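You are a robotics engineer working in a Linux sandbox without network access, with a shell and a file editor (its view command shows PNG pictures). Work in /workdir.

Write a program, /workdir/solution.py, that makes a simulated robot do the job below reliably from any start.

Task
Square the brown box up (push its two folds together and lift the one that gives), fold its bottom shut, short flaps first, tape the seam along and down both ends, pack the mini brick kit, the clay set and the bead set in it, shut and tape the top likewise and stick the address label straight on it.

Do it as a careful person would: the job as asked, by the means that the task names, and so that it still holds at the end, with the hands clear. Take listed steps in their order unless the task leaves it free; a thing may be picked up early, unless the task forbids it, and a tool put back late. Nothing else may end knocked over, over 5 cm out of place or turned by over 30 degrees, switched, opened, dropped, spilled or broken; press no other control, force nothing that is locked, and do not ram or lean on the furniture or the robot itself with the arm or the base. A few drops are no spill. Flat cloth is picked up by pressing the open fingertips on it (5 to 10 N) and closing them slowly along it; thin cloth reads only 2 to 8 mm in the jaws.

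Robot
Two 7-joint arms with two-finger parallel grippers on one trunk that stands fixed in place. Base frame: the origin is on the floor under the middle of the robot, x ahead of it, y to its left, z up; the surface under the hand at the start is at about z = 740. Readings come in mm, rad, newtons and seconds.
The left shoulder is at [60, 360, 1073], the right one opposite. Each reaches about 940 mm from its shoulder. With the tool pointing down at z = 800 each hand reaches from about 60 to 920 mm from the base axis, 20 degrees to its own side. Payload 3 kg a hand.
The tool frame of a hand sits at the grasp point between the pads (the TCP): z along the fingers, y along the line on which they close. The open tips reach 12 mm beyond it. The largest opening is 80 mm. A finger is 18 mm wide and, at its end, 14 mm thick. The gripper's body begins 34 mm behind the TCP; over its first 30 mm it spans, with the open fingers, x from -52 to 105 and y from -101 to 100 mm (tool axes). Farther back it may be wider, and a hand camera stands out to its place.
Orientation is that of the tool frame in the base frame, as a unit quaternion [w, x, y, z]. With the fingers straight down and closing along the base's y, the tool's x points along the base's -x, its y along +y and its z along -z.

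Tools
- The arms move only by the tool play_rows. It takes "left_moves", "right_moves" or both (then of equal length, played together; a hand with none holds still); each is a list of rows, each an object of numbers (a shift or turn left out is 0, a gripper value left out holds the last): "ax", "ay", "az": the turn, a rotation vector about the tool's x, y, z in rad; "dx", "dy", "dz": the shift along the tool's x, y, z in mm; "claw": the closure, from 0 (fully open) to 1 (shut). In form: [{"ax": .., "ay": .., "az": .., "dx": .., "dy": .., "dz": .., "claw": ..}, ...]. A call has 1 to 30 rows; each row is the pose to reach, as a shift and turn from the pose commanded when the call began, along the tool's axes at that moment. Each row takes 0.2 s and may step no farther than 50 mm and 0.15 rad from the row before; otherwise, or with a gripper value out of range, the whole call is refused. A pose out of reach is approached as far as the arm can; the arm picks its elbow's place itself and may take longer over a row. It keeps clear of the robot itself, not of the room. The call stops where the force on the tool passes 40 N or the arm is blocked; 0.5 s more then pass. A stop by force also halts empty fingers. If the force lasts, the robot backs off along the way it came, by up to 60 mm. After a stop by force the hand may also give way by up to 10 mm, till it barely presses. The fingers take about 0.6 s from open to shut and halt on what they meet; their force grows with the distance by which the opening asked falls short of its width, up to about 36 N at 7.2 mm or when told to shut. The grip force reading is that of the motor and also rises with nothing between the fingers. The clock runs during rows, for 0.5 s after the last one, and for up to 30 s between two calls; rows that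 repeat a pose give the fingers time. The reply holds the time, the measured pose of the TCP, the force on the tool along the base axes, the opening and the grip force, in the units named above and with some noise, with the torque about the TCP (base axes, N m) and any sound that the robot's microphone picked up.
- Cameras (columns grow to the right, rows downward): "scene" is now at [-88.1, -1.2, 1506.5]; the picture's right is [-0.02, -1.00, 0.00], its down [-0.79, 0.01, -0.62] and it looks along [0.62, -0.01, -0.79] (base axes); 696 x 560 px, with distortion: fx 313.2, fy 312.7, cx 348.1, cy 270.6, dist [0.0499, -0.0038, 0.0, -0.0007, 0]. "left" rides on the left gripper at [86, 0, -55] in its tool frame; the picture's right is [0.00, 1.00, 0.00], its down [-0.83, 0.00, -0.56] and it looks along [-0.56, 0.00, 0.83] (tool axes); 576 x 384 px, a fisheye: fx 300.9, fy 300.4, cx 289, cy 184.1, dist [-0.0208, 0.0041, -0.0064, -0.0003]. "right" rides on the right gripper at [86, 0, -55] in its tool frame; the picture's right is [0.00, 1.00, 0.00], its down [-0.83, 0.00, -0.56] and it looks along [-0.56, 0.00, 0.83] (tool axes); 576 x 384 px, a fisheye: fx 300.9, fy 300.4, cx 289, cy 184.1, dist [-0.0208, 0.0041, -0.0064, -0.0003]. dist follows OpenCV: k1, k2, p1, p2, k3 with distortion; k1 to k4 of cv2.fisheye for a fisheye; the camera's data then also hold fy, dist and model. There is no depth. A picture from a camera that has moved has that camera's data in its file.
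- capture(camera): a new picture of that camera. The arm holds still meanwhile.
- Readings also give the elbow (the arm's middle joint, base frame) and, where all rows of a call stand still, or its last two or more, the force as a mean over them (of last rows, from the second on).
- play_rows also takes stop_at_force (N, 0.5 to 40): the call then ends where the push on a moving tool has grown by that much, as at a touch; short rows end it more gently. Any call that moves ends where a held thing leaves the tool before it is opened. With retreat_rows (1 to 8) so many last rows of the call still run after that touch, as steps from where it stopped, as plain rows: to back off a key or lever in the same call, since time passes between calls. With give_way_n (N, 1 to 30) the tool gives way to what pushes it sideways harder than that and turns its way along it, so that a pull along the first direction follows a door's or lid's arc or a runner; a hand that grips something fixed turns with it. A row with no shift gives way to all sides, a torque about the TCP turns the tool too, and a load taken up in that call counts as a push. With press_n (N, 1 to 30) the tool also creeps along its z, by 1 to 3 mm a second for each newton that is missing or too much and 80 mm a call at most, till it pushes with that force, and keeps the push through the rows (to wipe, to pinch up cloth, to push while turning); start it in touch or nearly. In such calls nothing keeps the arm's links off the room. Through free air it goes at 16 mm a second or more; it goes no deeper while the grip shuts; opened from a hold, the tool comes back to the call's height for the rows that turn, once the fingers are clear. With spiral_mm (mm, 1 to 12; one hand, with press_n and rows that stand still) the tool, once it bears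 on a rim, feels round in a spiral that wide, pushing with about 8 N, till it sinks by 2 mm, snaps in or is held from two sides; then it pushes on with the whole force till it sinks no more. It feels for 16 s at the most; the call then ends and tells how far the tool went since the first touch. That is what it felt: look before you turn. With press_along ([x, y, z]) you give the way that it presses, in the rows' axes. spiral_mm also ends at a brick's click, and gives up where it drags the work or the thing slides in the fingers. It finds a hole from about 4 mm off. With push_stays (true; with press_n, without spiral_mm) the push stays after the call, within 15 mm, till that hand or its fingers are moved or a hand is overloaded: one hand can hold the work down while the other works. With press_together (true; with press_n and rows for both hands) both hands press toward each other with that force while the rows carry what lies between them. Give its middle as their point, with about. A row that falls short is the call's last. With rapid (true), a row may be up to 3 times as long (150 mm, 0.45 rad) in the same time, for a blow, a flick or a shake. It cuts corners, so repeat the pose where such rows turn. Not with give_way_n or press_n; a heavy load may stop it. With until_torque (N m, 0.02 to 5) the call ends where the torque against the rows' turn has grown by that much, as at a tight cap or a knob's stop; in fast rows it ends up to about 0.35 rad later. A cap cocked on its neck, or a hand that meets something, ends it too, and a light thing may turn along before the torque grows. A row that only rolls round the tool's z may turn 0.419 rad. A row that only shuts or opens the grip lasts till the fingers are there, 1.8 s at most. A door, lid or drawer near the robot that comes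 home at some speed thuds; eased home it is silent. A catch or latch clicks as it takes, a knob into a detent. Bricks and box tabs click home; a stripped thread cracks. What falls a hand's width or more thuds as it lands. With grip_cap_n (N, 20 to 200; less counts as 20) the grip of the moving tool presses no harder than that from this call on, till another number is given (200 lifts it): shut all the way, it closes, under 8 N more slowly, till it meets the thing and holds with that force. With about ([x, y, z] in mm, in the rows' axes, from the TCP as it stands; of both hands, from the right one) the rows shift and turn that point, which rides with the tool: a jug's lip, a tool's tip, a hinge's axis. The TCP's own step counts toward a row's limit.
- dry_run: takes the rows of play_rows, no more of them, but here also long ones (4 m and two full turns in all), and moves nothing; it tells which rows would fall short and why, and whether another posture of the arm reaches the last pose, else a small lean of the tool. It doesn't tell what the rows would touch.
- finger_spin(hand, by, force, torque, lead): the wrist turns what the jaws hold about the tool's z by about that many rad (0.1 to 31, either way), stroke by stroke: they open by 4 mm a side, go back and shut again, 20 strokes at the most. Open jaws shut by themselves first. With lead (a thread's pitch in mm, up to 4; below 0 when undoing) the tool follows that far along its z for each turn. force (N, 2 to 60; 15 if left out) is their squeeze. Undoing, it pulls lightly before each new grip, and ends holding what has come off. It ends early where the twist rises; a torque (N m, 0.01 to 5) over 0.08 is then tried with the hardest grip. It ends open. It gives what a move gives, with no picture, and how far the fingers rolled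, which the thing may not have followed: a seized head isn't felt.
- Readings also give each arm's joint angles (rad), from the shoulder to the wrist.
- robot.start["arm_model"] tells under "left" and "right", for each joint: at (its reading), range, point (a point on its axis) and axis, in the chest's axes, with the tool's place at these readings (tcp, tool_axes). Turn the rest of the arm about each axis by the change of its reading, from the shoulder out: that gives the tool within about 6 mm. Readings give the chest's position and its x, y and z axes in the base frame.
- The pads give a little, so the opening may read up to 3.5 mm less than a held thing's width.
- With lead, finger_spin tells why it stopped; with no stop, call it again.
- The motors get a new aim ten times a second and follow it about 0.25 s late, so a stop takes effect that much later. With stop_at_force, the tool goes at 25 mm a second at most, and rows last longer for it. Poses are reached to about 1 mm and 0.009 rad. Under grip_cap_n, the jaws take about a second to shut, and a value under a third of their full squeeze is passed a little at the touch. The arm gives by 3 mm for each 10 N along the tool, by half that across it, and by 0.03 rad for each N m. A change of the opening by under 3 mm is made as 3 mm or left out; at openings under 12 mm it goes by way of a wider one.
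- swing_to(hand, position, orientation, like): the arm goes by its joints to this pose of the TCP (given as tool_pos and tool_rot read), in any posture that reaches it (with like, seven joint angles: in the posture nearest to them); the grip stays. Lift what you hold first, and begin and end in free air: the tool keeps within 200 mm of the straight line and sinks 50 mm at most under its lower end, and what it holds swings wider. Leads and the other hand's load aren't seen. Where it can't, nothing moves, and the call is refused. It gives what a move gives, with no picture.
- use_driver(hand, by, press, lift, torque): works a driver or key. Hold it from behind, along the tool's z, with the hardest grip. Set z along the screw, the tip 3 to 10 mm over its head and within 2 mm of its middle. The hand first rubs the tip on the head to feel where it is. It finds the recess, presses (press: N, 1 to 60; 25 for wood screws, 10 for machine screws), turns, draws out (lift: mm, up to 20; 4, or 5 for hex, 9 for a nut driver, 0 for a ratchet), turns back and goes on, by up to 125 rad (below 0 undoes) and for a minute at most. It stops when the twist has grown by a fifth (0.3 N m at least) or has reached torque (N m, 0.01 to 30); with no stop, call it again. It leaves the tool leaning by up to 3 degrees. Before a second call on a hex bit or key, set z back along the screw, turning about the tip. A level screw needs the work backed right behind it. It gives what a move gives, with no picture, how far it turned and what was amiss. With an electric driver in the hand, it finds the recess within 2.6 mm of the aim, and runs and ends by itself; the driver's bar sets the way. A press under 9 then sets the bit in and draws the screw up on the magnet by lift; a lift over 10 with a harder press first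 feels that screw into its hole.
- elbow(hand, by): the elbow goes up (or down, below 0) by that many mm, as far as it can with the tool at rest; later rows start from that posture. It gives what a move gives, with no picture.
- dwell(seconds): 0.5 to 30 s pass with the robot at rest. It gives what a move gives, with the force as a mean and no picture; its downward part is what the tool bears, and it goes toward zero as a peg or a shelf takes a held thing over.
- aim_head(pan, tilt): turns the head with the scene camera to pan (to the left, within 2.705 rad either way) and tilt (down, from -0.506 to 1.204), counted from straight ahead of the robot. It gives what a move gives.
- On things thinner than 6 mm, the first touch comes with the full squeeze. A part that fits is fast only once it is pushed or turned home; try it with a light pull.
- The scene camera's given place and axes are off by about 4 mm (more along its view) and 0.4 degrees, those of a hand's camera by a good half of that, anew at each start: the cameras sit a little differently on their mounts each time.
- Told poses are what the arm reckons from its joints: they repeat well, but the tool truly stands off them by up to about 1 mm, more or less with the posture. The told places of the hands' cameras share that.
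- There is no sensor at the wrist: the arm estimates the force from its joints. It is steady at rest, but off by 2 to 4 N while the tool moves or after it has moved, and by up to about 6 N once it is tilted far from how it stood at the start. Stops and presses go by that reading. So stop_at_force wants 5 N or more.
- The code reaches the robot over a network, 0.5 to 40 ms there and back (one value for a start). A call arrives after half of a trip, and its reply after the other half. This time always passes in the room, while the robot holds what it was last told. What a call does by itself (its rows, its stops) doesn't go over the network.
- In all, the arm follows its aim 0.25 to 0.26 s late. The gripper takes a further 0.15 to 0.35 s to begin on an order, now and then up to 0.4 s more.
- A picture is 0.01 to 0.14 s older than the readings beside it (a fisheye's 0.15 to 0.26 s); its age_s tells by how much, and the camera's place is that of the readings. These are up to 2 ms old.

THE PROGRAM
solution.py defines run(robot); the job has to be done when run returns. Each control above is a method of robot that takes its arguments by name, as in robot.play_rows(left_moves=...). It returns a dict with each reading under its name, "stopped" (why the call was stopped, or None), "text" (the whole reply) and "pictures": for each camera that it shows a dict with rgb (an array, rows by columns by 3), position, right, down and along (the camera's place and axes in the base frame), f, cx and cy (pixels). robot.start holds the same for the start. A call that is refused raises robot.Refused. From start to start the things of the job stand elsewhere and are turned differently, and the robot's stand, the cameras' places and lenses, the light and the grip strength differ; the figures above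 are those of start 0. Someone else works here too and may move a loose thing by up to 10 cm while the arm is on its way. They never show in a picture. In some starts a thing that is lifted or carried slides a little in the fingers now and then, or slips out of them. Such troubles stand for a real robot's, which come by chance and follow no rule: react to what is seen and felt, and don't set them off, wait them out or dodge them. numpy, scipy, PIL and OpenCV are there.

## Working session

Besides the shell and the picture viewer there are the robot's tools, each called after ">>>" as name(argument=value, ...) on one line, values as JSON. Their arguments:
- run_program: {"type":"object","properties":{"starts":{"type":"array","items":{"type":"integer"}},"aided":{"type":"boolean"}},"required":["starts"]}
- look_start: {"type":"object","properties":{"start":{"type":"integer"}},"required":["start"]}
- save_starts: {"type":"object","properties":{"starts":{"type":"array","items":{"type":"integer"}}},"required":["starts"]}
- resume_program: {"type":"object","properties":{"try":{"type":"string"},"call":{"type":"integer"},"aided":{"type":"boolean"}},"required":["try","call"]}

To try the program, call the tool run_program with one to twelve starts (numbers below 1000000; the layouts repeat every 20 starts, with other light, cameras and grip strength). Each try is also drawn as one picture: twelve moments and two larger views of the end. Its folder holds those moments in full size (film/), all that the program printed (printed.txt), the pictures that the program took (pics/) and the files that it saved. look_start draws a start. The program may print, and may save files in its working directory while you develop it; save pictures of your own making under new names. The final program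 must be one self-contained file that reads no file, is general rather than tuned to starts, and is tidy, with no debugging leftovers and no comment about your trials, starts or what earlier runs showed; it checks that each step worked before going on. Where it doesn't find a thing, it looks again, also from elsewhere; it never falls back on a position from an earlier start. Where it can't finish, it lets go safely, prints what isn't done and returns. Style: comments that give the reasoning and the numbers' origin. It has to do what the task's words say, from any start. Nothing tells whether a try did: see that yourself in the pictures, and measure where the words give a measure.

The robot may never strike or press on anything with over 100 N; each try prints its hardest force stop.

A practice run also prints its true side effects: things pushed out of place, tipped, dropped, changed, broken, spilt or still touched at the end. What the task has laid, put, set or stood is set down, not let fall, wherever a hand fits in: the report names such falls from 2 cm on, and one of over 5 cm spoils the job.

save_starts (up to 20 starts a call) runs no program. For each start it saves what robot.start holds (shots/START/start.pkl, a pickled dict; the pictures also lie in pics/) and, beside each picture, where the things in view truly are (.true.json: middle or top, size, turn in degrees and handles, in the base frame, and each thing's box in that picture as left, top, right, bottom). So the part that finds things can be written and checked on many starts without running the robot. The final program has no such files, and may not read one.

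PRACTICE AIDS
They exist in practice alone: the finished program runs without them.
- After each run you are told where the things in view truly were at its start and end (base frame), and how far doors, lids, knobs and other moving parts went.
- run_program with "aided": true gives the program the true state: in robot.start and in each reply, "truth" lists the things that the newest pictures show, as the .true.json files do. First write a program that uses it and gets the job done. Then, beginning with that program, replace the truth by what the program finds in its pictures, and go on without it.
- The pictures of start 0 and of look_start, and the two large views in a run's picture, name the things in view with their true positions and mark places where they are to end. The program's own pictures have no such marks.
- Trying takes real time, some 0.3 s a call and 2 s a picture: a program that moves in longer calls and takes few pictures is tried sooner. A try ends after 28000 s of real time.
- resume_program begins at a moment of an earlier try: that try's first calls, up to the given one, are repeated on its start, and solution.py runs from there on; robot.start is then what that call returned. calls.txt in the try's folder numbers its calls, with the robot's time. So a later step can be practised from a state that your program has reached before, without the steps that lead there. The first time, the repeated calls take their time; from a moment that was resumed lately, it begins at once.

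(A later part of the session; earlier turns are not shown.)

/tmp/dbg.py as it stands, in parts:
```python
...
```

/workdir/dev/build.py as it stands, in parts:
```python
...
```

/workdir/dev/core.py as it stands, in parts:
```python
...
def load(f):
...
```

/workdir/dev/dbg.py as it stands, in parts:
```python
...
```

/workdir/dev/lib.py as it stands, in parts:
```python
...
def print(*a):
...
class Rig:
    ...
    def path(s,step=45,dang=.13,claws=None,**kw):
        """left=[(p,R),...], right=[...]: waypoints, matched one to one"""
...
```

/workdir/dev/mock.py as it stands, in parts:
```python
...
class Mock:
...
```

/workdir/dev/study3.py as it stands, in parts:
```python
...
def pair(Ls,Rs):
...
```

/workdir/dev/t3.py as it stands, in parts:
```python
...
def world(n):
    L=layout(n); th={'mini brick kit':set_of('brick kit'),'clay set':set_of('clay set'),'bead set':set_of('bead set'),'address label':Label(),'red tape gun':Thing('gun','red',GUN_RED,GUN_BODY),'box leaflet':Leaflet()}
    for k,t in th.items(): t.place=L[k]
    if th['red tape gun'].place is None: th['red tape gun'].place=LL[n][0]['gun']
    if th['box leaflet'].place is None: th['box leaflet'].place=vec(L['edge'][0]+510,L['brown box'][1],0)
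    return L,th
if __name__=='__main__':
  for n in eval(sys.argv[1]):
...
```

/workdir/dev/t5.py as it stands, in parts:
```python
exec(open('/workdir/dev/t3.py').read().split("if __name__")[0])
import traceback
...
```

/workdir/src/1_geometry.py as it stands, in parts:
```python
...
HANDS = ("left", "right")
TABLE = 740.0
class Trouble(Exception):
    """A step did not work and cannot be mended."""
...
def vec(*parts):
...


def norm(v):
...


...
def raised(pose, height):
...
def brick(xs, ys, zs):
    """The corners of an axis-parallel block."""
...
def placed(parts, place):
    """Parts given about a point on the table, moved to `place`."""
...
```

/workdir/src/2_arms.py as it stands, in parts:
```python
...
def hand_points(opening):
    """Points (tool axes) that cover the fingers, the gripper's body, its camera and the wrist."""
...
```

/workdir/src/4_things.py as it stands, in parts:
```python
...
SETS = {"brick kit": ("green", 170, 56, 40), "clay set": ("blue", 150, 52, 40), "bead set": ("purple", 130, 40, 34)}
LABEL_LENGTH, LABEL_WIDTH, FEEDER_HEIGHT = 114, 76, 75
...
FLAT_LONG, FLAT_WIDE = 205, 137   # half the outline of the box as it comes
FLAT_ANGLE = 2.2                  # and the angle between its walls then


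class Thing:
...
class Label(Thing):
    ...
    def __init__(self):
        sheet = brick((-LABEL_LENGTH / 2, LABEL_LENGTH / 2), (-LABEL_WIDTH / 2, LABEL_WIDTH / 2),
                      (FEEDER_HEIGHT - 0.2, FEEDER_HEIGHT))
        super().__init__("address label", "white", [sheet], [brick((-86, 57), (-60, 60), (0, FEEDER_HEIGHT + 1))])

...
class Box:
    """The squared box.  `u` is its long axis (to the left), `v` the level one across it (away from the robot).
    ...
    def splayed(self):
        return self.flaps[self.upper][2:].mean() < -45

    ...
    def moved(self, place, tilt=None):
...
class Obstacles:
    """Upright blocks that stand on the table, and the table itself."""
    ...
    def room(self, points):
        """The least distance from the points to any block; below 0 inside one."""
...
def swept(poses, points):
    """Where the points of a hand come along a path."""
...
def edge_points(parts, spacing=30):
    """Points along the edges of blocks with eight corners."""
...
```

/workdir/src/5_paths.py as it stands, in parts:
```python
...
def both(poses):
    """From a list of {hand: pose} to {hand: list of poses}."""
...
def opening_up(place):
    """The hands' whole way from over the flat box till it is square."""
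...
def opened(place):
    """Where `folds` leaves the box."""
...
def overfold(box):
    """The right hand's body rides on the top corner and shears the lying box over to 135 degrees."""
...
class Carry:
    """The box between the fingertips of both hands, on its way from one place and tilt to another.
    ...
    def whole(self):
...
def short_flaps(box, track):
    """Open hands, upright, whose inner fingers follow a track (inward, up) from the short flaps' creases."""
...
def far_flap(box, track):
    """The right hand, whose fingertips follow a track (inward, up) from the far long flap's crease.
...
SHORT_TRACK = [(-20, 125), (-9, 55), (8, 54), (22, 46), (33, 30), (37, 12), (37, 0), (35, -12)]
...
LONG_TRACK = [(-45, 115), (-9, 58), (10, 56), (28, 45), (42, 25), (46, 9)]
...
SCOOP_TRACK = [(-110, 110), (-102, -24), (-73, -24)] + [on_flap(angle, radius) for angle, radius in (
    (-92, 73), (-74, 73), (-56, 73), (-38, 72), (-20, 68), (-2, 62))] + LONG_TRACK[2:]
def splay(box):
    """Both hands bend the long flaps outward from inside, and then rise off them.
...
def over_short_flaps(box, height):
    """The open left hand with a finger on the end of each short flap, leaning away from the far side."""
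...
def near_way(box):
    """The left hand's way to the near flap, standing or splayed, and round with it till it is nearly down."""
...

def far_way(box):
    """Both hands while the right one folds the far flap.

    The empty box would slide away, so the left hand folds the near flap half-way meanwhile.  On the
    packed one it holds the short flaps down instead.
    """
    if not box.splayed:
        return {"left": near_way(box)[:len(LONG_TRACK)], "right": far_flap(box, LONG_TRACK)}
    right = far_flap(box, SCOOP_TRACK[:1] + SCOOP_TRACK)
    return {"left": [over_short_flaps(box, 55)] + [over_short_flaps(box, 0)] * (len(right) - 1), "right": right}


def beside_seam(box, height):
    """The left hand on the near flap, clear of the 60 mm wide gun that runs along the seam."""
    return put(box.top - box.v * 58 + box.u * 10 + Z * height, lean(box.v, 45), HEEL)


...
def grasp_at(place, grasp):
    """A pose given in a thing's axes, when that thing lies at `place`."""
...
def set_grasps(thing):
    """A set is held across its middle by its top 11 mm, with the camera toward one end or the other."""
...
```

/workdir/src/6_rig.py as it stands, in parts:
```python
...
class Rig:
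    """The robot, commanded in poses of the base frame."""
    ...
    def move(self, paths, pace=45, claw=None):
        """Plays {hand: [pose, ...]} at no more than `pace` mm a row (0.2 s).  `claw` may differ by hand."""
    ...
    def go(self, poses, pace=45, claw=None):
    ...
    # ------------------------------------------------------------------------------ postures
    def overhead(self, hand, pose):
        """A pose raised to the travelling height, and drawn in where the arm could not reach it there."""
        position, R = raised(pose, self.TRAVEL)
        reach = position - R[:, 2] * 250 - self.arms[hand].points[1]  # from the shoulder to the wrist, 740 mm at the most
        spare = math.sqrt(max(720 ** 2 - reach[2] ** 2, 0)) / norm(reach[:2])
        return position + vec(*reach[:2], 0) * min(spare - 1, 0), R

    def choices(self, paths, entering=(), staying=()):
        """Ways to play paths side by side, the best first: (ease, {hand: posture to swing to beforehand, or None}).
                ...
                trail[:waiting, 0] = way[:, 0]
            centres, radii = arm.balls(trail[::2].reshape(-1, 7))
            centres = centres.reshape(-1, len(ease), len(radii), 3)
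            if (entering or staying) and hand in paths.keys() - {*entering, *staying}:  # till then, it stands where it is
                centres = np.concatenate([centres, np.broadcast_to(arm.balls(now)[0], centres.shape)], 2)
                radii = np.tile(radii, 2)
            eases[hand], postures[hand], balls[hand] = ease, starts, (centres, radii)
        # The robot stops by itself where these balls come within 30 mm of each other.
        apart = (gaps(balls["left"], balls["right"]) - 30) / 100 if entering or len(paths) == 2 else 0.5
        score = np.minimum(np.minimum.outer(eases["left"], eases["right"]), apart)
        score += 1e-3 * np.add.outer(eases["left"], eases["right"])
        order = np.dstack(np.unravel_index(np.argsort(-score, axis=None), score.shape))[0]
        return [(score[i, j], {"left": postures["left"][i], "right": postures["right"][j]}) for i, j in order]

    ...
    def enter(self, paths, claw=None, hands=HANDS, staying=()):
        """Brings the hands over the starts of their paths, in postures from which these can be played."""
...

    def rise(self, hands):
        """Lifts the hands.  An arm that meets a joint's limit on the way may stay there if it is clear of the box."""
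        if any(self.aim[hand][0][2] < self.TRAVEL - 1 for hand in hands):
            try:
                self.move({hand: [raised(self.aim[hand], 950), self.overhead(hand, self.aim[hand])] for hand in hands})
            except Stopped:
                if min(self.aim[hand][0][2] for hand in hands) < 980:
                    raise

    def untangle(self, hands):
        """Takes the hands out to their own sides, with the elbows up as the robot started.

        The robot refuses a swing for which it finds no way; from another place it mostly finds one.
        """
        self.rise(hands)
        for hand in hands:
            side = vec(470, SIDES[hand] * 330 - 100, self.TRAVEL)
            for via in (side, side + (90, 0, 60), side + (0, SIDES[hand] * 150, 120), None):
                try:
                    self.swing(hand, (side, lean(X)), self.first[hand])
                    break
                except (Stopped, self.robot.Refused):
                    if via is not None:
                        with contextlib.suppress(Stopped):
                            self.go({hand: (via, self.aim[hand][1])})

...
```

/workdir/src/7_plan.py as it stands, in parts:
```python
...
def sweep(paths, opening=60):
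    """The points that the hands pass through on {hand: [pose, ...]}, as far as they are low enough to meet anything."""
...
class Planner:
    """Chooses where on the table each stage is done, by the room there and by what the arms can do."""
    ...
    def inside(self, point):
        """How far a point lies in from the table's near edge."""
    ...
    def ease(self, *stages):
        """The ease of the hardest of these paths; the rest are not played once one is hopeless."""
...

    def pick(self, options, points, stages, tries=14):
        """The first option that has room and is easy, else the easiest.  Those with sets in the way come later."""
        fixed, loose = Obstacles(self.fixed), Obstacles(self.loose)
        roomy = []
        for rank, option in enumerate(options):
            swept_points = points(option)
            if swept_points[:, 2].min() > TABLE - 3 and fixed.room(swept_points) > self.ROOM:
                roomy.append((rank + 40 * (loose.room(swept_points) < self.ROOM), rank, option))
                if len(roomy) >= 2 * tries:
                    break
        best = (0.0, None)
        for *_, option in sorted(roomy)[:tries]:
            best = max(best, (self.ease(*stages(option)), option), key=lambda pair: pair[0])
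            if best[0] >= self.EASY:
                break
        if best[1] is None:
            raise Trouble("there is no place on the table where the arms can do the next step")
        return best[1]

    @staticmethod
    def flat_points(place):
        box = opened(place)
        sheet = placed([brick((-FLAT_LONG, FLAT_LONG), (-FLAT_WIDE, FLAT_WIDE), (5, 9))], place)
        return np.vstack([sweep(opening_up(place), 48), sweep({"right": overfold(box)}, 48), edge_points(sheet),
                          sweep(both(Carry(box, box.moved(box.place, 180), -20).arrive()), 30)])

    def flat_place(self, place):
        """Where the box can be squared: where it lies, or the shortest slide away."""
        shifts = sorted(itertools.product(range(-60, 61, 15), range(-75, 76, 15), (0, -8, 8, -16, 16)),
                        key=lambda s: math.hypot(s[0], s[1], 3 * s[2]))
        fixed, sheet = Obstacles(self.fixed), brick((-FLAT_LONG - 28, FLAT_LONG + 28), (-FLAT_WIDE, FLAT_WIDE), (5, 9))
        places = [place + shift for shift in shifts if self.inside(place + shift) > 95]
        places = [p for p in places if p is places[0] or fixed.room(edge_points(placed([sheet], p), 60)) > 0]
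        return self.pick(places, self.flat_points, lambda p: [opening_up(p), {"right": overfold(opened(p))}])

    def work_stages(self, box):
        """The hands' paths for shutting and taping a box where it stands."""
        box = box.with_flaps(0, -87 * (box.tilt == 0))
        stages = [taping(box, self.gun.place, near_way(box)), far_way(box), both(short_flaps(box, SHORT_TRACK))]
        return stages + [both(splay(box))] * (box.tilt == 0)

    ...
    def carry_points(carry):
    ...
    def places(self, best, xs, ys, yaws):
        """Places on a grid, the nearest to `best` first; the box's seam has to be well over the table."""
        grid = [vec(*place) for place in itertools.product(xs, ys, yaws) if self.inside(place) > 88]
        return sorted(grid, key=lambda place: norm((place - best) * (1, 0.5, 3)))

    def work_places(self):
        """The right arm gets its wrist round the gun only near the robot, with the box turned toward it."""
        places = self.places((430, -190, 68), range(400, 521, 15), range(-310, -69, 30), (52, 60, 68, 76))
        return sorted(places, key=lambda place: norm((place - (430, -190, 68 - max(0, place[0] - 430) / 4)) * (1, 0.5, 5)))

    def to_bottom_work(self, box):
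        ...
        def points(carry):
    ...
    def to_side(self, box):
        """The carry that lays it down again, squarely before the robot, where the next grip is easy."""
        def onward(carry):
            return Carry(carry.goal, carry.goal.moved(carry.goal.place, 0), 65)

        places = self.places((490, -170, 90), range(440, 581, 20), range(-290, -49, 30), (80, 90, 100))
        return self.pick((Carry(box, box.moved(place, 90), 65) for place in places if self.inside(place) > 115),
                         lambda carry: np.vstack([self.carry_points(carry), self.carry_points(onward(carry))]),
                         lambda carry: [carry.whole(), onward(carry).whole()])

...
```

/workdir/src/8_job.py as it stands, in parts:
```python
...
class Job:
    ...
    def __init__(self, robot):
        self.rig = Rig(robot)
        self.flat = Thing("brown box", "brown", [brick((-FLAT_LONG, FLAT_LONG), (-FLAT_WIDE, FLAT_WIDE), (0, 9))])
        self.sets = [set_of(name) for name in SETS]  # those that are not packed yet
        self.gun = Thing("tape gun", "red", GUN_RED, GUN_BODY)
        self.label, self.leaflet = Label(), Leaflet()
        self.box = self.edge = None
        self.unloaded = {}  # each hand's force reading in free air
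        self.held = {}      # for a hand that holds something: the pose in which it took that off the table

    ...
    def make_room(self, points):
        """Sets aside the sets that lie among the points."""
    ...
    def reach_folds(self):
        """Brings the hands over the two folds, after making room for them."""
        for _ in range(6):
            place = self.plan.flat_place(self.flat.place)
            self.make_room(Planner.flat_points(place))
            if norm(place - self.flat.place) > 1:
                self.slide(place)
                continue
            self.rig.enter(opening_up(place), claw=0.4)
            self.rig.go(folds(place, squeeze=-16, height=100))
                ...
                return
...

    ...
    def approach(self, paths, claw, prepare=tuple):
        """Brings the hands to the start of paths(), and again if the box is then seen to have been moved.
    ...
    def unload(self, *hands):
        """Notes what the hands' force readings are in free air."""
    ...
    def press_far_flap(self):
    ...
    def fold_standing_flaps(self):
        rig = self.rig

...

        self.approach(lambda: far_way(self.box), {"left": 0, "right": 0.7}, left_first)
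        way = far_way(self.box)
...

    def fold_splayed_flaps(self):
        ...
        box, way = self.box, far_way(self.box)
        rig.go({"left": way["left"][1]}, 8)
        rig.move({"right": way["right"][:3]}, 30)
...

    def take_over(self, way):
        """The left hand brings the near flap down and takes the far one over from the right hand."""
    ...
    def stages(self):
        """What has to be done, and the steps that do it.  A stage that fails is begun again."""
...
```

```bash
cd /workdir; python - <<'E'
p='src/7_plan.py'; s=open(p).read()
a=s.index("    def pick("); b=s.index("    @staticmethod\n    def flat_points")
s=s[:a]+'''    def pick(self, options, points, stages):
        """The first option that has room and is easy, else the easiest.  Those with sets in the way come later."""
        fixed, loose = Obstacles(self.fixed), Obstacles(self.loose)

        def roomy():
            later = []
            for rank, option in enumerate(options):
                while later and later[0][0] < rank - 40:
                    yield later.pop(0)[1]
                swept_points = points(option)
                if swept_points[:, 2].min() > TABLE - 3 and fixed.room(swept_points) > self.ROOM:
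                    if loose.room(swept_points) > self.ROOM:
                        yield option
                    else:
                        later.append((rank, option))
            yield from (option for _, option in later)

        best = (0.0, None)
        for tried, option in enumerate(itertools.islice(roomy(), 90)):
            best = max(best, (self.ease(*stages(option)), option), key=lambda pair: pair[0])
            if best[0] >= (self.EASY if tried < 14 else self.EASY / 2):
                break
        if best[1] is None:
            raise Trouble("there is no place on the table where the arms can do the next step")
        return best[1]

'''+s[b:]
s=s.replace('''        places = self.places((430, -190, 68), range(400, 521, 15), range(-310, -69, 30), (52, 60, 68, 76))
        return sorted(places, key=lambda place: norm((place - (430, -190, 68 - max(0, place[0] - 430) / 4)) * (1, 0.5, 5)))
''','''        return self.places((430, -180, 68), range(400, 501, 10), range(-300, -59, 30), (54, 61, 68, 75))
''')
s=s.replace("norm((place - best) * (1, 0.5, 3))","norm((place - best) * (1, 0.5, 4))")
open(p,'w').write(s)
E
cd dev; cat > l2.py <<'E'
exec(open('/workdir/dev/t3.py').read().split("if __name__")[0])
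n=18
L,th=world(n); rig=Rig(Mock(n)); T=list(th.values()); P=Planner(rig,(vec(L['edge'][0],0,TABLE),X),T[4],T[3:],T[:3])
def e(p): return round(float(max((c[0] for c in rig.choices(p)),default=-9)),2)
p0=L['brown box']
for dx in (0,40,80):
  for dy in (-60,-30,0,40):
    for da in (-12,0,12):
        p=p0+(dx,dy,da); pts=P.flat_points(p)
        sheet = brick((-FLAT_LONG - 28, FLAT_LONG + 28), (-FLAT_WIDE, FLAT_WIDE), (5, 9))
        print(p,[round(Obstacles([t]).room(pts)) for t in T[2:]],round(Obstacles(P.fixed).room(edge_points(placed([sheet], p), 60))),e(opening_up(p)),e({'right':overfold(opened(p))}))
E
OMP_NUM_THREADS=1 python l2.py
```

```text
[ 399.9 -375.8   82. ] [53, -10, -41, 180] -28 0.36 0.25
[ 399.9 -375.8   94. ] [76, 2, -43, 191] -36 0.46 0.26
[ 399.9 -375.8  106. ] [106, 51, -46, 184] -48 0.49 0.25
[ 399.9 -345.8   82. ] [43, -27, -32, 183] -38 0.31 0.24
[ 399.9 -345.8   94. ] [59, -15, -18, 189] -40 0.42 0.26
[ 399.9 -345.8  106. ] [98, 22, -33, 176] -32 0.49 0.25
[ 399.9 -315.8   82. ] [26, -27, -5, 186] -32 0.27 0.23
[ 399.9 -315.8   94. ] [54, -19, -3, 187] -12 0.38 0.26
[ 399.9 -315.8  106. ] [90, -4, -3, 168] -4 0.48 0.27
[ 399.9 -275.8   82. ] [13, -37, 7, 190] -7 0.22 0.21
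[ 399.9 -275.8   94. ] [51, -29, 20, 185] -20 0.34 0.27
[ 399.9 -275.8  106. ] [79, -29, 17, 157] -43 0.45 0.29
[ 439.9 -375.8   82. ] [33, -17, -49, 140] -22 0.46 0.37
[ 439.9 -375.8   94. ] [55, -7, -51, 151] -32 0.5 0.38
[ 439.9 -375.8  106. ] [69, 17, -41, 145] -29 0.5 0.37
[ 439.9 -345.8   82. ] [13, -27, -30, 143] -52 0.42 0.36
[ 439.9 -345.8   94. ] [27, -27, -45, 149] -44 0.5 0.38
[ 439.9 -345.8  106. ] [61, 5, -42, 137] -41 0.5 0.37
[ 439.9 -315.8   82. ] [13, -28, -5, 146] -28 0.38 0.35
[ 439.9 -315.8   94. ] [14, -27, -15, 147] -16 0.49 0.39
[ 439.9 -315.8  106. ] [53, -14, -15, 129] -16 0.5 0.38
[ 439.9 -275.8   82. ] [-18, -38, 5, 150] -11 0.34 0.33
[ 439.9 -275.8   94. ] [13, -37, 16, 145] -12 0.46 0.39
[ 439.9 -275.8  106. ] [41, -29, 16, 118] -25 0.5 0.41
[ 479.9 -375.8   82. ] [28, 2, -45, 100] -25 0.5 0.5
[ 479.9 -375.8   94. ] [20, -17, -49, 112] -22 0.5 0.5
[ 479.9 -375.8  106. ] [39, 6, -48, 108] -19 0.5 0.49
[ 479.9 -345.8   82. ] [13, -5, -49, 103] -39 0.5 0.48
[ 479.9 -345.8   94. ] [19, -27, -36, 109] -33 0.5 0.5
[ 479.9 -345.8  106. ] [21, -20, -37, 99] -29 0.5 0.49
[ 479.9 -315.8   82. ] [13, -12, -21, 106] -17 0.49 0.47
[ 479.9 -315.8   94. ] [-8, -30, -16, 107] -14 0.5 0.5
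[ 479.9 -315.8  106. ] [13, -23, -16, 91] -21 0.5 0.5
[ 479.9 -275.8   82. ] [-19, -29, 11, 110] -21 0.46 0.45
[ 479.9 -275.8   94. ] [-19, -42, 15, 105] -21 0.5 0.5
[ 479.9 -275.8  106. ] [5, -36, 5, 79] -20 0.5 0.5
```

```bash
cd /workdir/dev; cat > l2.py <<'E'
exec(open('/workdir/dev/t3.py').read().split("if __name__")[0])
n=18
L,th=world(n); rig=Rig(Mock(n)); T=list(th.values()); P=Planner(rig,(vec(L['edge'][0],0,TABLE),X),T[4],T[3:],T[:3])
def e(p): return round(float(max((c[0] for c in rig.choices(p)),default=-9)),2)
p0=L['brown box']; F=Obstacles(P.fixed); out=[]
sheet = brick((-FLAT_LONG - 28, FLAT_LONG + 28), (-FLAT_WIDE, FLAT_WIDE), (5, 9)); bare=brick((-FLAT_LONG, FLAT_LONG), (-FLAT_WIDE, FLAT_WIDE), (5, 9))
for dx in range(-90,181,15):
  for dy in range(-45,76,15):
    for da in (-24,-16,-8,0,8,16,24,32):
        p=p0+(dx,dy,da); r=F.room(P.flat_points(p))
        if r>1: out.append((round(r),p,round(F.room(edge_points(placed([sheet], p), 60))),round(F.room(edge_points(placed([bare], p), 60)))))
for r,p,s,b in sorted(out,key=lambda a:-a[0])[:25]: print(r,p,s,b,e(opening_up(p)),e({'right':overfold(opened(p))}))
E
OMP_NUM_THREADS=1 python l2.py
```

```text
34 [ 309.9 -240.8  126. ] 36 34 0.32 0.07
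28 [ 309.9 -255.8  126. ] 49 40 0.33 0.04
28 [ 324.9 -255.8  126. ] 34 29 0.37 0.09
27 [ 309.9 -300.8  110. ] 8 27 0.24 0.0
26 [ 309.9 -270.8  118. ] 26 33 0.28 0.03
26 [ 309.9 -270.8  126. ] 52 50 0.34 0.03
26 [ 324.9 -270.8  126. ] 37 42 0.38 0.07
25 [ 339.9 -270.8  126. ] 25 38 0.42 0.11
23 [ 354.9 -285.8  126. ] 31 23 0.48 0.14
22 [ 309.9 -285.8  118. ] 38 33 0.29 0.02
22 [ 309.9 -285.8  126. ] 58 62 0.34 0.01
21 [ 309.9 -300.8  118. ] 46 39 0.3 0.0
21 [ 309.9 -300.8  126. ] 48 70 0.35 0.0
21 [ 324.9 -300.8  110. ] 0 23 0.28 0.05
21 [ 324.9 -300.8  126. ] 39 56 0.4 0.05
21 [ 324.9 -285.8  126. ] 46 52 0.39 0.06
21 [ 339.9 -285.8  126. ] 36 37 0.43 0.1
20 [ 309.9 -315.8  110. ] 18 41 0.26 0.0
20 [ 324.9 -300.8  118. ] 31 28 0.34 0.05
20 [ 339.9 -255.8  126. ] 19 23 0.42 0.13
19 [ 309.9 -255.8  118. ] 19 29 0.27 0.05
19 [ 324.9 -285.8  118. ] 34 19 0.33 0.06
19 [ 324.9 -240.8  126. ] 32 19 0.37 0.11
19 [ 339.9 -300.8  126. ] 32 42 0.44 0.09
18 [ 309.9 -315.8  118. ] 34 49 0.32 -0.14
```

View /workdir/shots/18/pics/000_scene.png

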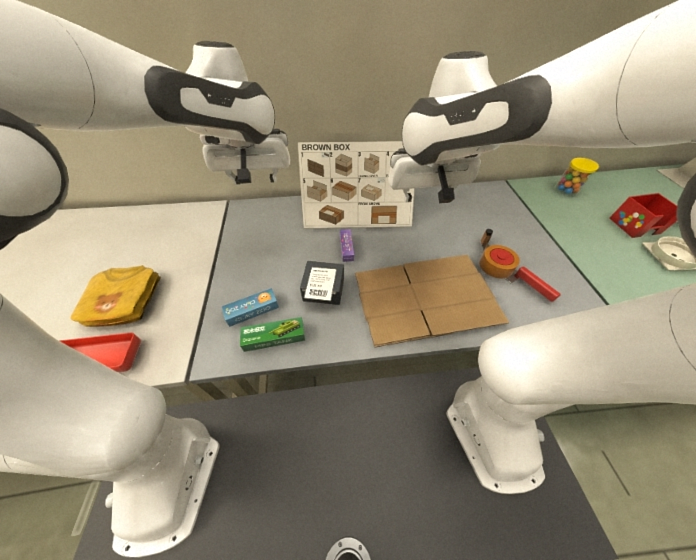

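```bash
cd /workdir; python - <<'E'
p='src/7_plan.py'; s=open(p).read()
a=s.index("        shifts = sorted(itertools.product(range(-60, 61, 15)"); b=s.index("    def work_stages")
s=s[:a]+'''        shifts = sorted(itertools.product(range(-75, 76, 15), range(-90, 91, 15), range(-32, 33, 8)),
                        key=lambda s: math.hypot(s[0], s[1], 3 * s[2]))
        fixed = Obstacles(self.fixed)
        places = (place + shift for shift in shifts if not any(shift)
                  or self.inside(place + shift) > 110 and fixed.room(self.slide_points(place, place + shift)) > 3)
        return self.pick(places, self.flat_points, lambda p: [opening_up(p), {"right": overfold(opened(p))}])

'''+s[b:]
s=s.replace('''    @staticmethod
    def flat_points(place):
        box = opened(place)
        sheet = placed([brick((-FLAT_LONG, FLAT_LONG), (-FLAT_WIDE, FLAT_WIDE), (5, 9))], place)
        return np.vstack([sweep(opening_up(place), 48), sweep({"right": overfold(box)}, 48), edge_points(sheet),
''','''    @staticmethod
    def slide_points(place, goal):
        return np.vstack([edge_points(placed([FLAT], place + (goal - place) * share)) for share in (0.3, 0.6, 1)])

    @staticmethod
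    def flat_points(place):
        box = opened(place)
        return np.vstack([sweep(opening_up(place), 48), sweep({"right": overfold(box)}, 48), edge_points(placed([FLAT], place)),
''')
open(p,'w').write(s)
p='src/4_things.py'; s=open(p).read()
s=s.replace('''FLAT_ANGLE = 2.2                  # and the angle between its walls then
''','''FLAT_ANGLE = 2.2                  # and the angle between its walls then
FLAT = brick((-FLAT_LONG, FLAT_LONG), (-FLAT_WIDE, FLAT_WIDE), (0, 9))
''')
open(p,'w').write(s)
p='src/8_job.py'; s=open(p).read()
s=s.replace('''[brick((-FLAT_LONG, FLAT_LONG), (-FLAT_WIDE, FLAT_WIDE), (0, 9))]''','[FLAT]')
s=s.replace("self.make_room(Planner.flat_points(place))","self.make_room(np.vstack([Planner.flat_points(place), Planner.slide_points(self.flat.place, place)]))")
open(p,'w').write(s)
E
cat > dev/all.sh <<'E'
cd /workdir/dev; (OMP_NUM_THREADS=1 python dbg.py "range(0,20,2)" > /tmp/a.txt 2>&1 &  OMP_NUM_THREADS=1 python dbg.py "range(1,20,2)" > /tmp/b.txt 2>&1; wait); cat /tmp/a.txt /tmp/b.txt | sed 's/  */ /g; s/\[ /[/g' | cut -c1-330
E
bash dev/all.sh
```

```text
 0 [440 -180 68] [460 -200 90] [430 -180 68] brL clL(room -1) beR gap21=19 | sim 588s swings 21 cpu 24
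 2 clL slide[-15. 30. 0.] [420 -150 68] [480 -140 90] [420 -180 68] brR clL beR gap21=20 | sim 617s swings 20 cpu 47
 4 [470 -210 68] [500 -200 100] [470 -180 68] brL clL beR gap21=22 lim21=0.00 | sim 581s swings 19 cpu 28
enter fail {'left': [array([218., -147., 956.]), array([223., -149., 821.]), array([251., -161., 821.]), array([247., -160., 848.]), array([249., -162., 870.]), array([257., -166., 890.])], 'right': [array([388., -621., 1100.]), array([388., -621., 1100.]), array([388., -621., 1100.]), array([388., -621., 1100.]), array([388., -
[-0.21, -0.21, -0.21, -0.21, -0.21] {'left': [0.18], 'right': [0.41]}
 6 brR [430 -150 68] [460 -200 90] [440 -180 68] brR clL(room 2) beR FAIL 21 fold_long_flaps: the arms find no posture for the next step line 5 | sim 454s swings 25 cpu 37
 8 brL slide[-30. 0. 8.] [440 -180 68] [480 -200 90] [430 -180 68] brL clL beR(room -2) gap21=19 | sim 622s swings 23 cpu 28
10 [430 -150 68] [480 -170 90] [430 -180 68] brL clL(room 2) beL(room -3) gap21=19 | sim 587s swings 22 cpu 29
12 [440 -180 68] [480 -170 100] [430 -180 68] brL clL beR gap21=19 | sim 588s swings 23 cpu 24
14 [440 -180 68] [480 -140 90] [430 -180 68] brL clL beL(room -4) gap21=19 | sim 585s swings 19 cpu 25
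16 slide[0. -15. 0.] [440 -180 68] [460 -200 90] [430 -180 68] brL clL(room -2) beR gap21=19 | sim 593s swings 21 cpu 26
18 slide[-45. 15. 16.] [450 -210 68] gap6=20 FAIL 13 lay_down: there is no place on the table where the arms can do the next step line 118 | sim 216s swings 8 cpu 23
 1 [430 -150 68] [480 -140 90] [430 -180 68] brR clL(room 2) beR gap21=19 | sim 591s swings 25 cpu 27
 3 slide[-15. 0. 0.] [420 -150 68] [480 -170 100] [450 -150 68] brR clL(room 2) beL | sim 580s swings 19 cpu 40
 5 slide[0. 30. 0.] [440 -180 68] [460 -170 90] [430 -180 68] brL clL(room 2) beL gap21=19 | sim 591s swings 19 cpu 26
 7 [440 -180 68] [480 -200 90] [430 -180 68] brR clL beL gap21=19 | sim 584s swings 21 cpu 26
 9 slide[0. -15. 8.] [430 -150 68] [480 -170 90] [450 -150 68] brR clL(room 2) beL | sim 591s swings 22 cpu 41
enter fail {'left': [array([208., -147., 956.]), array([213., -149., 821.]), array([241., -161., 821.]), array([237., -160., 848.]), array([239., -162., 870.]), array([247., -166., 890.])], 'right': [array([541., -590., 1100.]), array([541., -590., 1100.]), array([541., -590., 1100.]), array([541., -590., 1100.]), array([541., -
[-0.23, -0.23, -0.23, -0.23, -0.23] {'left': [0.17], 'right': [0.5]}
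11 [440 -180 68] [480 -170 90] [430 -180 68] brL clL beR FAIL 21 fold_long_flaps: the arms find no posture for the next step line 5 | sim 427s swings 19 cpu 28
enter fail {'left': [array([218., -177., 956.]), array([223., -179., 821.]), array([251., -191., 821.]), array([247., -190., 848.]), array([249., -192., 870.]), array([257., -196., 890.])], 'right': [array([440., -518., 1100.]), array([440., -518., 1100.]), array([440., -518., 1100.]), array([440., -518., 1100.]), array([440., -
[-0.44, -0.44, -0.44, -0.44, -0.44] {'left': [0.17], 'right': [0.35]}
13 [430 -150 68] [480 -170 90] [440 -210 68] brL clL beR FAIL 21 fold_long_flaps: the arms find no posture for the next step line 5 | sim 418s swings 18 cpu 51
15 [430 -150 68] [460 -140 90] [410 -180 68] brR clL(room -4) beL lim20=0.04 gap21=23 gap28=-41 | sim 586s swings 24 cpu 36
enter fail {'left': [array([208., -147., 956.]), array([213., -149., 821.]), array([241., -161., 821.]), array([237., -160., 848.]), array([239., -162., 870.]), array([247., -166., 890.])], 'right': [array([562., -555., 1100.]), array([562., -555., 1100.]), array([562., -555., 1100.]), array([562., -555., 1100.]), array([562., -
[-0.24, -0.24, -0.24, -0.24, -0.24] {'left': [0.17], 'right': [0.49]}
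17 slide[0. -30. 0.] [440 -180 68] [480 -170 90] [430 -180 68] brL clL(room 2) beR FAIL 21 fold_long_flaps: the arms find no posture for the next step line 5 | sim 433s swings 19 cpu 28
19 [440 -180 68] [480 -170 90] [430 -180 68] brL clL beR(room -6) gap21=19 | sim 593s swings 23 cpu 24
```

```bash
cd /workdir/dev; cat > l2.py <<'E'
exec(open('/workdir/dev/t3.py').read().split("if __name__")[0])
for n in range(20):
    L,th=world(n); T=list(th.values()); o=''
    for k in range(3):
        t=T[k]; w=SETS[t.name][2]; res=[]
        for g in set_grasps(t):
            hp=hand_points(w+14); pts=swept([grasp_at(t.place,g)],hp)
            r,name,i=min((Obstacles([x]).room(pts[i:i+1]),x.name,i) for x in T[k+1:] for i in range(len(hp)))
            res.append(f'{r:.0f} {name[:4]} {hp[i].round().astype(int)}' if r<8 else 'ok')
        if res!=['ok','ok']: o+=f' | {t.name[:2]} '+' / '.join(res)
    print(n,o)
E
OMP_NUM_THREADS=1 python l2.py | sed 's/  */ /g; s/\[ /[/g'; V=1 OMP_NUM_THREADS=1 python dbg.py "[7,15]" | sed 's/  */ /g; s/\[ /[/g'
```

```text
0 | cl -1 addr [10 -58 -25] / -1 addr [-10 58 -25]
1 | cl 2 addr [25 -67 -37] / 2 addr [-25 67 -37]
2 
3 | cl 2 addr [25 101 -37] / 2 addr [-25 -101 -37]
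4 
5 | br 6 clay [9 49 12] / 6 clay [-9 -49 12] | cl 2 addr [-25 -101 -37] / 2 addr [25 101 -37]
6 | cl 2 addr [-25 -101 -37] / 2 addr [-25 101 -37]
7 
8 | be -2 leaf [25 101 -37] / -2 leaf [-25 -101 -37]
9 | cl 2 addr [-25 67 -37] / 2 addr [-25 -101 -37]
10 | cl 2 addr [-25 101 -37] / 2 addr [-25 -101 -37] | be -3 leaf [-25 101 -37] / -3 leaf [-25 -101 -37]
11 
12 
13 
14 | be -4 addr [-25 67 -37] / -4 addr [-25 -101 -37]
15 | cl -4 addr [10 -58 -25] / -4 addr [-10 58 -25] | be 7 leaf [-25 -101 -37] / 7 leaf [25 101 -37]
16 | cl -2 addr [-10 -58 -25] / -2 addr [10 58 -25]
17 | cl 2 addr [-25 -101 -37] / 2 addr [25 101 -37]
18 
19 | be -6 leaf [25 -101 -37] / -6 leaf [-25 101 -37]
 7 [440 -180 68] [480 -200 90] [430 -180 68] brR clL beL gap21=19 ['take_over:397', 'fold_splayed_flaps:392', 'fold_long_flaps:357'] row 19 balls [20, 6] L[274. -177. 922.] [-0.5 -1.6 1.6 2.1 1. 1. 0.5] R[461. -252. 861.] [-1.2 1.1 1.3 2.2 -0.6 1.4 -2.1]
 | sim 584s swings 21 cpu 22
15 [430 -150 68] [460 -140 90] [410 -180 68] brR clL(room -4) beL lim20=0.04 gap21=23 ['take_over:397', 'fold_splayed_flaps:392', 'fold_long_flaps:357'] row 19 balls [20, 6] L[254. -177. 922.] [-0.4 -1.4 1.7 2.1 0.9 0.9 0.6] R[441. -252. 861.] [-1.2 1.1 1.3 2.3 -0.6 1.4 -2.1]
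 gap28=-41 ['see_box:57', 'peel_label:518', 'stick_label:537'] row 5 balls [12, 7] L[358. -148. 1130.] [-0.4 -1. 1.4 2.3 0.9 0.6 0.2] R[388. -521. 1130.] [-1.4 -0.9 0.8 2.5 0.6 1.4 -1.2]
 | sim 586s swings 24 cpu 33
```

```bash
cd /workdir; python - <<'E'
p='src/4_things.py'; s=open(p).read()
s=s.replace('''[sheet], [brick((-86, 57), (-60, 60), (0, FEEDER_HEIGHT + 1))])''','''[sheet],
                         [brick((-86, 34), (-60, 60), (0, FEEDER_HEIGHT)), brick((34, 57), (-38, 38), (0, FEEDER_HEIGHT))])''')
open(p,'w').write(s)
E
python - <<'E'
import json,glob
for f in glob.glob('/workdir/shots/7/pics/*scene*.true.json'):
    for t in json.load(open(f))['things']:
        if 'label' in t['name'] or 'leaf' in t['name']: print(t)
E
cd dev; cat > l2.py <<'E'
exec(open('/workdir/dev/t3.py').read().split("if __name__")[0])
for n in range(20):
    L,th=world(n); T=list(th.values()); o=''
    for k in range(3):
        t=T[k]; w=SETS[t.name][2]; res=[]; O=Obstacles(T[k+1:]); hp=hand_points(w+12)
        for off in (0,25,45):
            res.append([round(O.room(swept([grasp_at(t.place,(g[0]+g[1][:,0]*-off,g[1]))],hp))) for g in set_grasps(t)])
        if max(res[0])<6: o+=f' | {t.name[:2]} {res}'
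    if o: print(n,o)
E
OMP_NUM_THREADS=1 python l2.py
```

```text
{'name': 'address label', 'centre': [570.0, 120.0, 815.0], 'size': [76.0, 114.0, 0.0], 'yaw': -90.0, 'tilt': 0, 'foot_top_z': [814.0, 816.0], 'box': [290, 220, 318, 249]}
{'name': 'label feeder', 'centre': [596.0, 120.0, 777.0], 'size': [120.0, 118.0, 75.0], 'yaw': -90.0, 'tilt': 0, 'foot_top_z': [740.0, 815.0], 'box': [283, 215, 327, 256]}
{'name': 'box leaflet', 'centre': [869.0, -260.0, 873.0], 'size': [420.0, 193.0, 265.0], 'yaw': -90.0, 'tilt': 0, 'foot_top_z': [740.0, 1005.0], 'box': [358, 107, 488, 206]}
0  | cl [[0, 0], [3, -2], [3, -2]]
1  | cl [[4, 4], [22, 3], [32, -8]]
5  | cl [[3, 3], [3, 3], [3, 21]]
6  | cl [[3, 3], [3, 3], [3, 3]]
8  | be [[-2, -2], [2, -3], [6, -1]]
9  | cl [[3, 3], [3, 3], [3, 3]]
10  | cl [[3, 3], [3, 3], [3, 3]] | be [[-3, -3], [-3, -4], [-3, -3]]
14  | be [[-3, -3], [-3, -3], [-3, -3]]
15  | cl [[-3, -3], [2, -5], [3, -7]]
16  | cl [[3, 3], [3, 3], [3, 3]]
17  | cl [[3, 3], [4, 4], [3, 5]]
19  | be [[-6, -6], [-3, -10], [-3, -14]]
```

```bash
cd /workdir; grep -h -o -E "gap-?[0-9]+\([0-9, ]+\).*" runs/0[2-4]*/log.txt | sed -E 's/ q[lr]\[[^]]*\]//g; s/box\[.*//' | cut -c1-110 | sort -t p -k2 -n | awk '{print}' | sort | uniq -c | sort -k2 | head -50; grep -E "take_over|fold_top" runs/033_start7/log.txt | sed 's/  */ /g' | cut -c1-200
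```

```text
      1 gap111(16, 15) STOP stopped in row 1 (left hand): the force on the tool passed its limit at 40 N (the readings
      1 gap132(20, 6) STOP stopped in row 2 (right hand): the force on the tool passed its limit at 46 N (the readings
      1 gap20(8, 16) 
      3 gap21(8, 16) 
      8 gap22(8, 16) 
      2 gap23(8, 16) 
      3 gap3(15, 14) 
      1 gap30(14, 15) 
      4 gap31(14, 15) 
      1 gap33(8, 15) 
      3 gap34(8, 16) 
      6 gap35(8, 16) 
      2 gap35(8, 16) | heard: rip 
      1 gap36(14, 15) 
      1 gap36(8, 15) | heard: rip 
      1 gap36(8, 16) 
      2 gap37(8, 16) 
      1 gap37(8, 16) | heard: rip 
      1 gap39(8, 15) 
 #378 490s fold_top_long_flaps L[ 374 -168 849] F[ 0 -1 4] w80 box[ 509 -220 792] y-112 w90 b90,90,90,90 t95,95,-82,-80 
 #379 492s fold_top_long_flaps R[ 586 -323 826] F[-1 -2 1] w24 box[ 509 -220 792] y-112 w90 b90,90,90,90 t96,96,-82,-80 
 #380 498s fold_top_long_flaps R[ 458 -266 879] F[-2 -3 4] w24 box[ 509 -221 792] y-112 w90 b90,90,90,90 t96,96,-82,59 
 #381 500s fold_top_long_flaps R[ 453 -264 859] F[-2 -5 12] w24 box[ 509 -221 792] y-112 w90 b90,90,90,90 t96,96,-82,91 
 #384 503s fold_top_long_flaps L[ 374 -167 958] F[0 0 2] w80 R[ 453 -264 859] F[-3 -6 19] w24 box[ 509 -221 792] y-112 w90 b90,90,90,90 t90,90,-82,90 
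 #389 517s fold_top_long_flaps L[ 207 -150 821] F[0 1 0] w80 R[ 453 -264 859] F[-3 -5 20] w24 
 #390 523s take_over L[ 334 -209 931] F[-1 1 0] w80 R[ 453 -264 859] F[-3 -5 19] w24 box[ 509 -220 792] y-112 w90 b90,90,90,90 t90,90,14,90 
 #391 526s take_over L[ 401 -234 870] F[-1 0 4] w80 T[-0.2 0.4 -0.1] R[ 453 -264 859] F[-2 -4 19] w24 box[ 509 -220 792] y-112 w90 b90,90,90,90 t90,90,82,90 
 #399 533s take_over L[ 403 -235 860] F[-2 5 15] w80 R[ 474 -273 898] F[-1 -2 -2] w24 T[ 0.3 -0. -0.4] 
```

```bash
cd /workdir; python - <<'E'
p='src/6_rig.py'; s=open(p).read()
s=s.replace("if entering or len(paths) == 2 else 0.5","if entering or staying or len(paths) == 2 else 0.5")
a=s.index("    def rise(self"); b=s.index("    def untangle")
s=s[:a]+'''    def rise(self, hands):
        """Lifts the hands to the travelling height; less where the arms would jam, but clear of the standing box."""
        if all(self.aim[hand][0][2] > self.TRAVEL - 1 for hand in hands):
            return
        for height in (self.TRAVEL, 1080, 1040, 1000):
            paths = {hand: [raised(self.aim[hand], 950), self.overhead(hand, self.aim[hand], height)] for hand in hands}
            if self.choices(paths, staying=hands)[0][0] > 0:
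                break
        try:
            self.move(paths)
        except Stopped:
            if min(self.aim[hand][0][2] for hand in hands) < 980:
                raise

'''+s[b:]
s=s.replace('''    def overhead(self, hand, pose):''','''    def overhead(self, hand, pose, height=TRAVEL):''').replace("position, R = raised(pose, self.TRAVEL)","position, R = raised(pose, height)")
open(p,'w').write(s)
p='src/5_paths.py'; s=open(p).read()
a=s.index("def far_way"); b=s.index("def beside_seam")
s=s[:a]+'''def long_flaps(box):
    """The right hand folds the far flap and holds it while the left one brings the near flap down.

    The empty box would slide away from one hand, so standing flaps are begun together.
    """
    right = far_flap(box, SCOOP_TRACK if box.splayed else LONG_TRACK)
    left = near_way(box)[:1] * len(right) * box.splayed + near_way(box)
    return {"left": left, "right": right + right[-1:] * (len(left) - len(right))}


def scooping(box):
    """The right hand scoops up the splayed far flap, while the left one holds the short flaps down."""
    right = far_flap(box, SCOOP_TRACK[:1] + SCOOP_TRACK)
    return {"left": [over_short_flaps(box, 55)] + [over_short_flaps(box, 0)] * (len(right) - 1), "right": right}


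'''+s[b:]
open(p,'w').write(s)
p='src/4_things.py'; s=open(p).read()
s=s.replace("return self.flaps[self.upper][2:].mean() < -45","return bool(self.flaps[self.upper][2:].mean() < -45)")
open(p,'w').write(s)
p='src/7_plan.py'; s=open(p).read()
s=s.replace("near_way(box)), far_way(box), both(short_flaps(box, SHORT_TRACK))]","near_way(box)), long_flaps(box), both(short_flaps(box, SHORT_TRACK))]")
s=s.replace("return stages + [both(splay(box))] * (box.tilt == 0)","return stages + [both(splay(box)), scooping(box)] * box.splayed")
open(p,'w').write(s)
p='src/8_job.py'; s=open(p).read()
a=s.index('''        self.approach(lambda: far_way(self.box), {"left": 0, "right": 0.7}, left_first)'''); b=s.index('''        rig.go({"left": way["left"][1]}, 8)''')
s=s[:a]+'''        self.approach(lambda: long_flaps(self.box), {"left": 0, "right": 0.7}, left_first)
        way, count = long_flaps(self.box), len(LONG_TRACK)
        rig.move({hand: path[:2] for hand, path in way.items()}, 25)
        self.unload(*HANDS)
        rig.move({hand: path[2:count] for hand, path in way.items()}, 6)
        self.press_far_flap()
        self.take_over(way["left"][count:])

    def fold_splayed_flaps(self):
        rig = self.rig

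        def right_first():
            """The right arm keeps its posture while the left one folds the near flap, so it chooses first."""
            rig.enter(long_flaps(self.box), 0.7, hands=["right"])
            return ["right"]

        self.approach(lambda: scooping(self.box), {"left": 0, "right": 0.7}, right_first)
        box, way = self.box, scooping(self.box)
'''+s[b:]
open(p,'w').write(s)
E
cd dev; cat > l2.py <<'E'
exec(open('/workdir/dev/t3.py').read().split("if __name__")[0])
n=18
L,th=world(n); rig=Rig(Mock(n)); T=list(th.values()); P=Planner(rig,(vec(L['edge'][0],0,TABLE),X),T[4],T[3:],T[:3])
def e(p): return round(float(max((c[0] for c in rig.choices(p)),default=-9)),2)
box=Box((450,-210,68),180)
for x in (400,440,480,520):
  for y in (-300,-260,-220):
    o=''
    for yaw in (68,80,90,100,112):
        c=Carry(box,box.moved((x,y,yaw),90),65); d=Carry(c.goal,c.goal.moved(c.goal.place,0),65)
        r=[round(Obstacles([t]).room(np.vstack([P.carry_points(c),P.carry_points(d)]))) for t in T[3:5]]
        o+=f' | {yaw} {r}'+(f' {e(c.whole())} {e(d.whole())}' if min(r)>3 else '')
    print(x,y,o)
E
OMP_NUM_THREADS=1 python l2.py
```

```text
400 -300  | 68 [-17, 15] | 80 [-10, 9] | 90 [7, 11] 0.24 0.17 | 100 [-7, 14] | 112 [-7, -14]
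400 -260  | 68 [-31, 33] | 80 [-21, 19] | 90 [-9, 42] | 100 [-17, 32] | 112 [-17, 6]
400 -220  | 68 [-29, 58] | 80 [-15, 57] | 90 [-28, 58] | 100 [-28, 56] | 112 [-13, 36]
440 -300  | 68 [-13, 6] | 80 [-18, 5] | 90 [-8, 19] | 100 [2, -4] | 112 [-7, -14]
440 -260  | 68 [-23, 13] | 80 [-31, 25] | 90 [-19, 39] | 100 [-11, 11] | 112 [-17, 6]
440 -220  | 68 [-19, 48] | 80 [-26, 58] | 90 [-11, 58] | 100 [-28, 37] | 112 [-28, 30]
480 -300  | 68 [-4, 0] | 80 [-26, 22] | 90 [-17, -4] | 100 [-2, -14] | 112 [-7, 0]
480 -260  | 68 [-19, 12] | 80 [-31, 47] | 90 [-31, 16] | 100 [-16, 3] | 112 [-17, 12]
480 -220  | 68 [-18, 47] | 80 [-19, 58] | 90 [-27, 41] | 100 [-11, 25] | 112 [-28, 42]
520 -300  | 68 [-6, 12] | 80 [-1, -4] | 90 [-22, -14] | 100 [-11, -14] | 112 [11, 3]
520 -260  | 68 [-27, 29] | 80 [-11, 23] | 90 [-31, 6] | 100 [-31, 6] | 112 [-10, 22]
520 -220  | 68 [-27, 58] | 80 [-15, 52] | 90 [-21, 32] | 100 [-26, 29] | 112 [-10, 47]
```

```bash
cd /workdir; sed -i 's/range(440, 581, 20), range(-290, -49, 30), (80, 90, 100))/range(380, 581, 20), range(-320, -59, 20), (80, 90, 100, 110))/' src/7_plan.py; grep -n "range(380" src/7_plan.py; bash dev/all.sh
```

```text
117:        places = self.places((490, -170, 90), range(380, 581, 20), range(-320, -59, 20), (80, 90, 100, 110))
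123:        places = [box.place] + self.places(box.place, range(380, 581, 20), range(-320, -59, 20), (80, 90, 100, 110))
 0 [440 -180 68] [480 -220 90] [430 -150 68] brL clL(room -1) beR | sim 584s swings 19 cpu 27
 2 clL slide[-15. 30. 0.] [420 -150 68] [480 -140 90] [430 -180 61] brR clL beR | sim 620s swings 21 cpu 47
 4 [470 -210 68] [500 -240 90] [470 -150 68] brL clL beR | sim 579s swings 17 cpu 27
 6 brR [430 -150 68] [460 -200 90] [430 -150 68] brR clL(room 3) beR gap21=29 | sim 617s swings 28 cpu 30
 8 brL slide[-30. 0. 8.] [440 -180 68] [480 -180 90] [430 -150 68] brL clL beR(room -2) | sim 617s swings 22 cpu 28
10 [430 -150 68] [480 -180 90] [430 -150 68] brL clL(room 3) beL(room -3) | sim 580s swings 20 cpu 30
12 [440 -180 68] [460 -220 90] [430 -150 68] brL clL beR | sim 581s swings 20 cpu 28
14 [440 -180 68] [480 -160 90] [430 -150 68] brL clL beL(room -3) | sim 581s swings 19 cpu 26
16 slide[0. -15. 0.] [440 -180 68] [460 -180 90] [430 -150 68] brL clL(room 3) beR | sim 589s swings 20 cpu 27
18 slide[-30. 15. 16.] [450 -210 68] gap6=20 [500 -300 110] [440 -210 61] brR clL beL lim20=0.06 gap21=26 | sim 589s swings 19 cpu 47
 1 [430 -150 68] [480 -140 90] [430 -150 68] brR clL(room 4) beR gap28=12 | sim 594s swings 27 cpu 30
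 3 slide[-15. 0. 0.] [420 -150 68] [480 -160 90] [450 -150 68] brR clL beL | sim 587s swings 22 cpu 39
 5 slide[0. 30. 0.] [440 -180 68] [460 -180 90] [430 -150 68] brL clL(room 3) beL | sim 590s swings 19 cpu 27
 7 [440 -180 68] [480 -200 90] [430 -150 68] brR clL beL | sim 583s swings 21 cpu 27
 9 slide[0. -15. 8.] [430 -150 68] [480 -180 90] [450 -150 68] brR clL(room 3) beL | sim 592s swings 22 cpu 38
11 [440 -180 68] [480 -180 90] [430 -150 68] brL clL beR gap21=29 | sim 593s swings 24 cpu 24
13 [430 -150 68] [480 -180 90] [450 -150 68] brL clL beR gap21=29 | sim 572s swings 17 cpu 41
15 [430 -150 68] [460 -160 90] [430 -180 61] brR clL(room -4) beL | sim 582s swings 23 cpu 34
17 slide[0. -30. 0.] [440 -180 68] [480 -180 90] [430 -150 68] brL clL(room 3) beR gap21=29 | sim 594s swings 23 cpu 27
19 [440 -180 68] [480 -180 90] [430 -150 68] brL clL beR(room -6) | sim 583s swings 19 cpu 25
```

```bash
cd /workdir; python dev/build.py retry=0
```

```text
23:22:12
```

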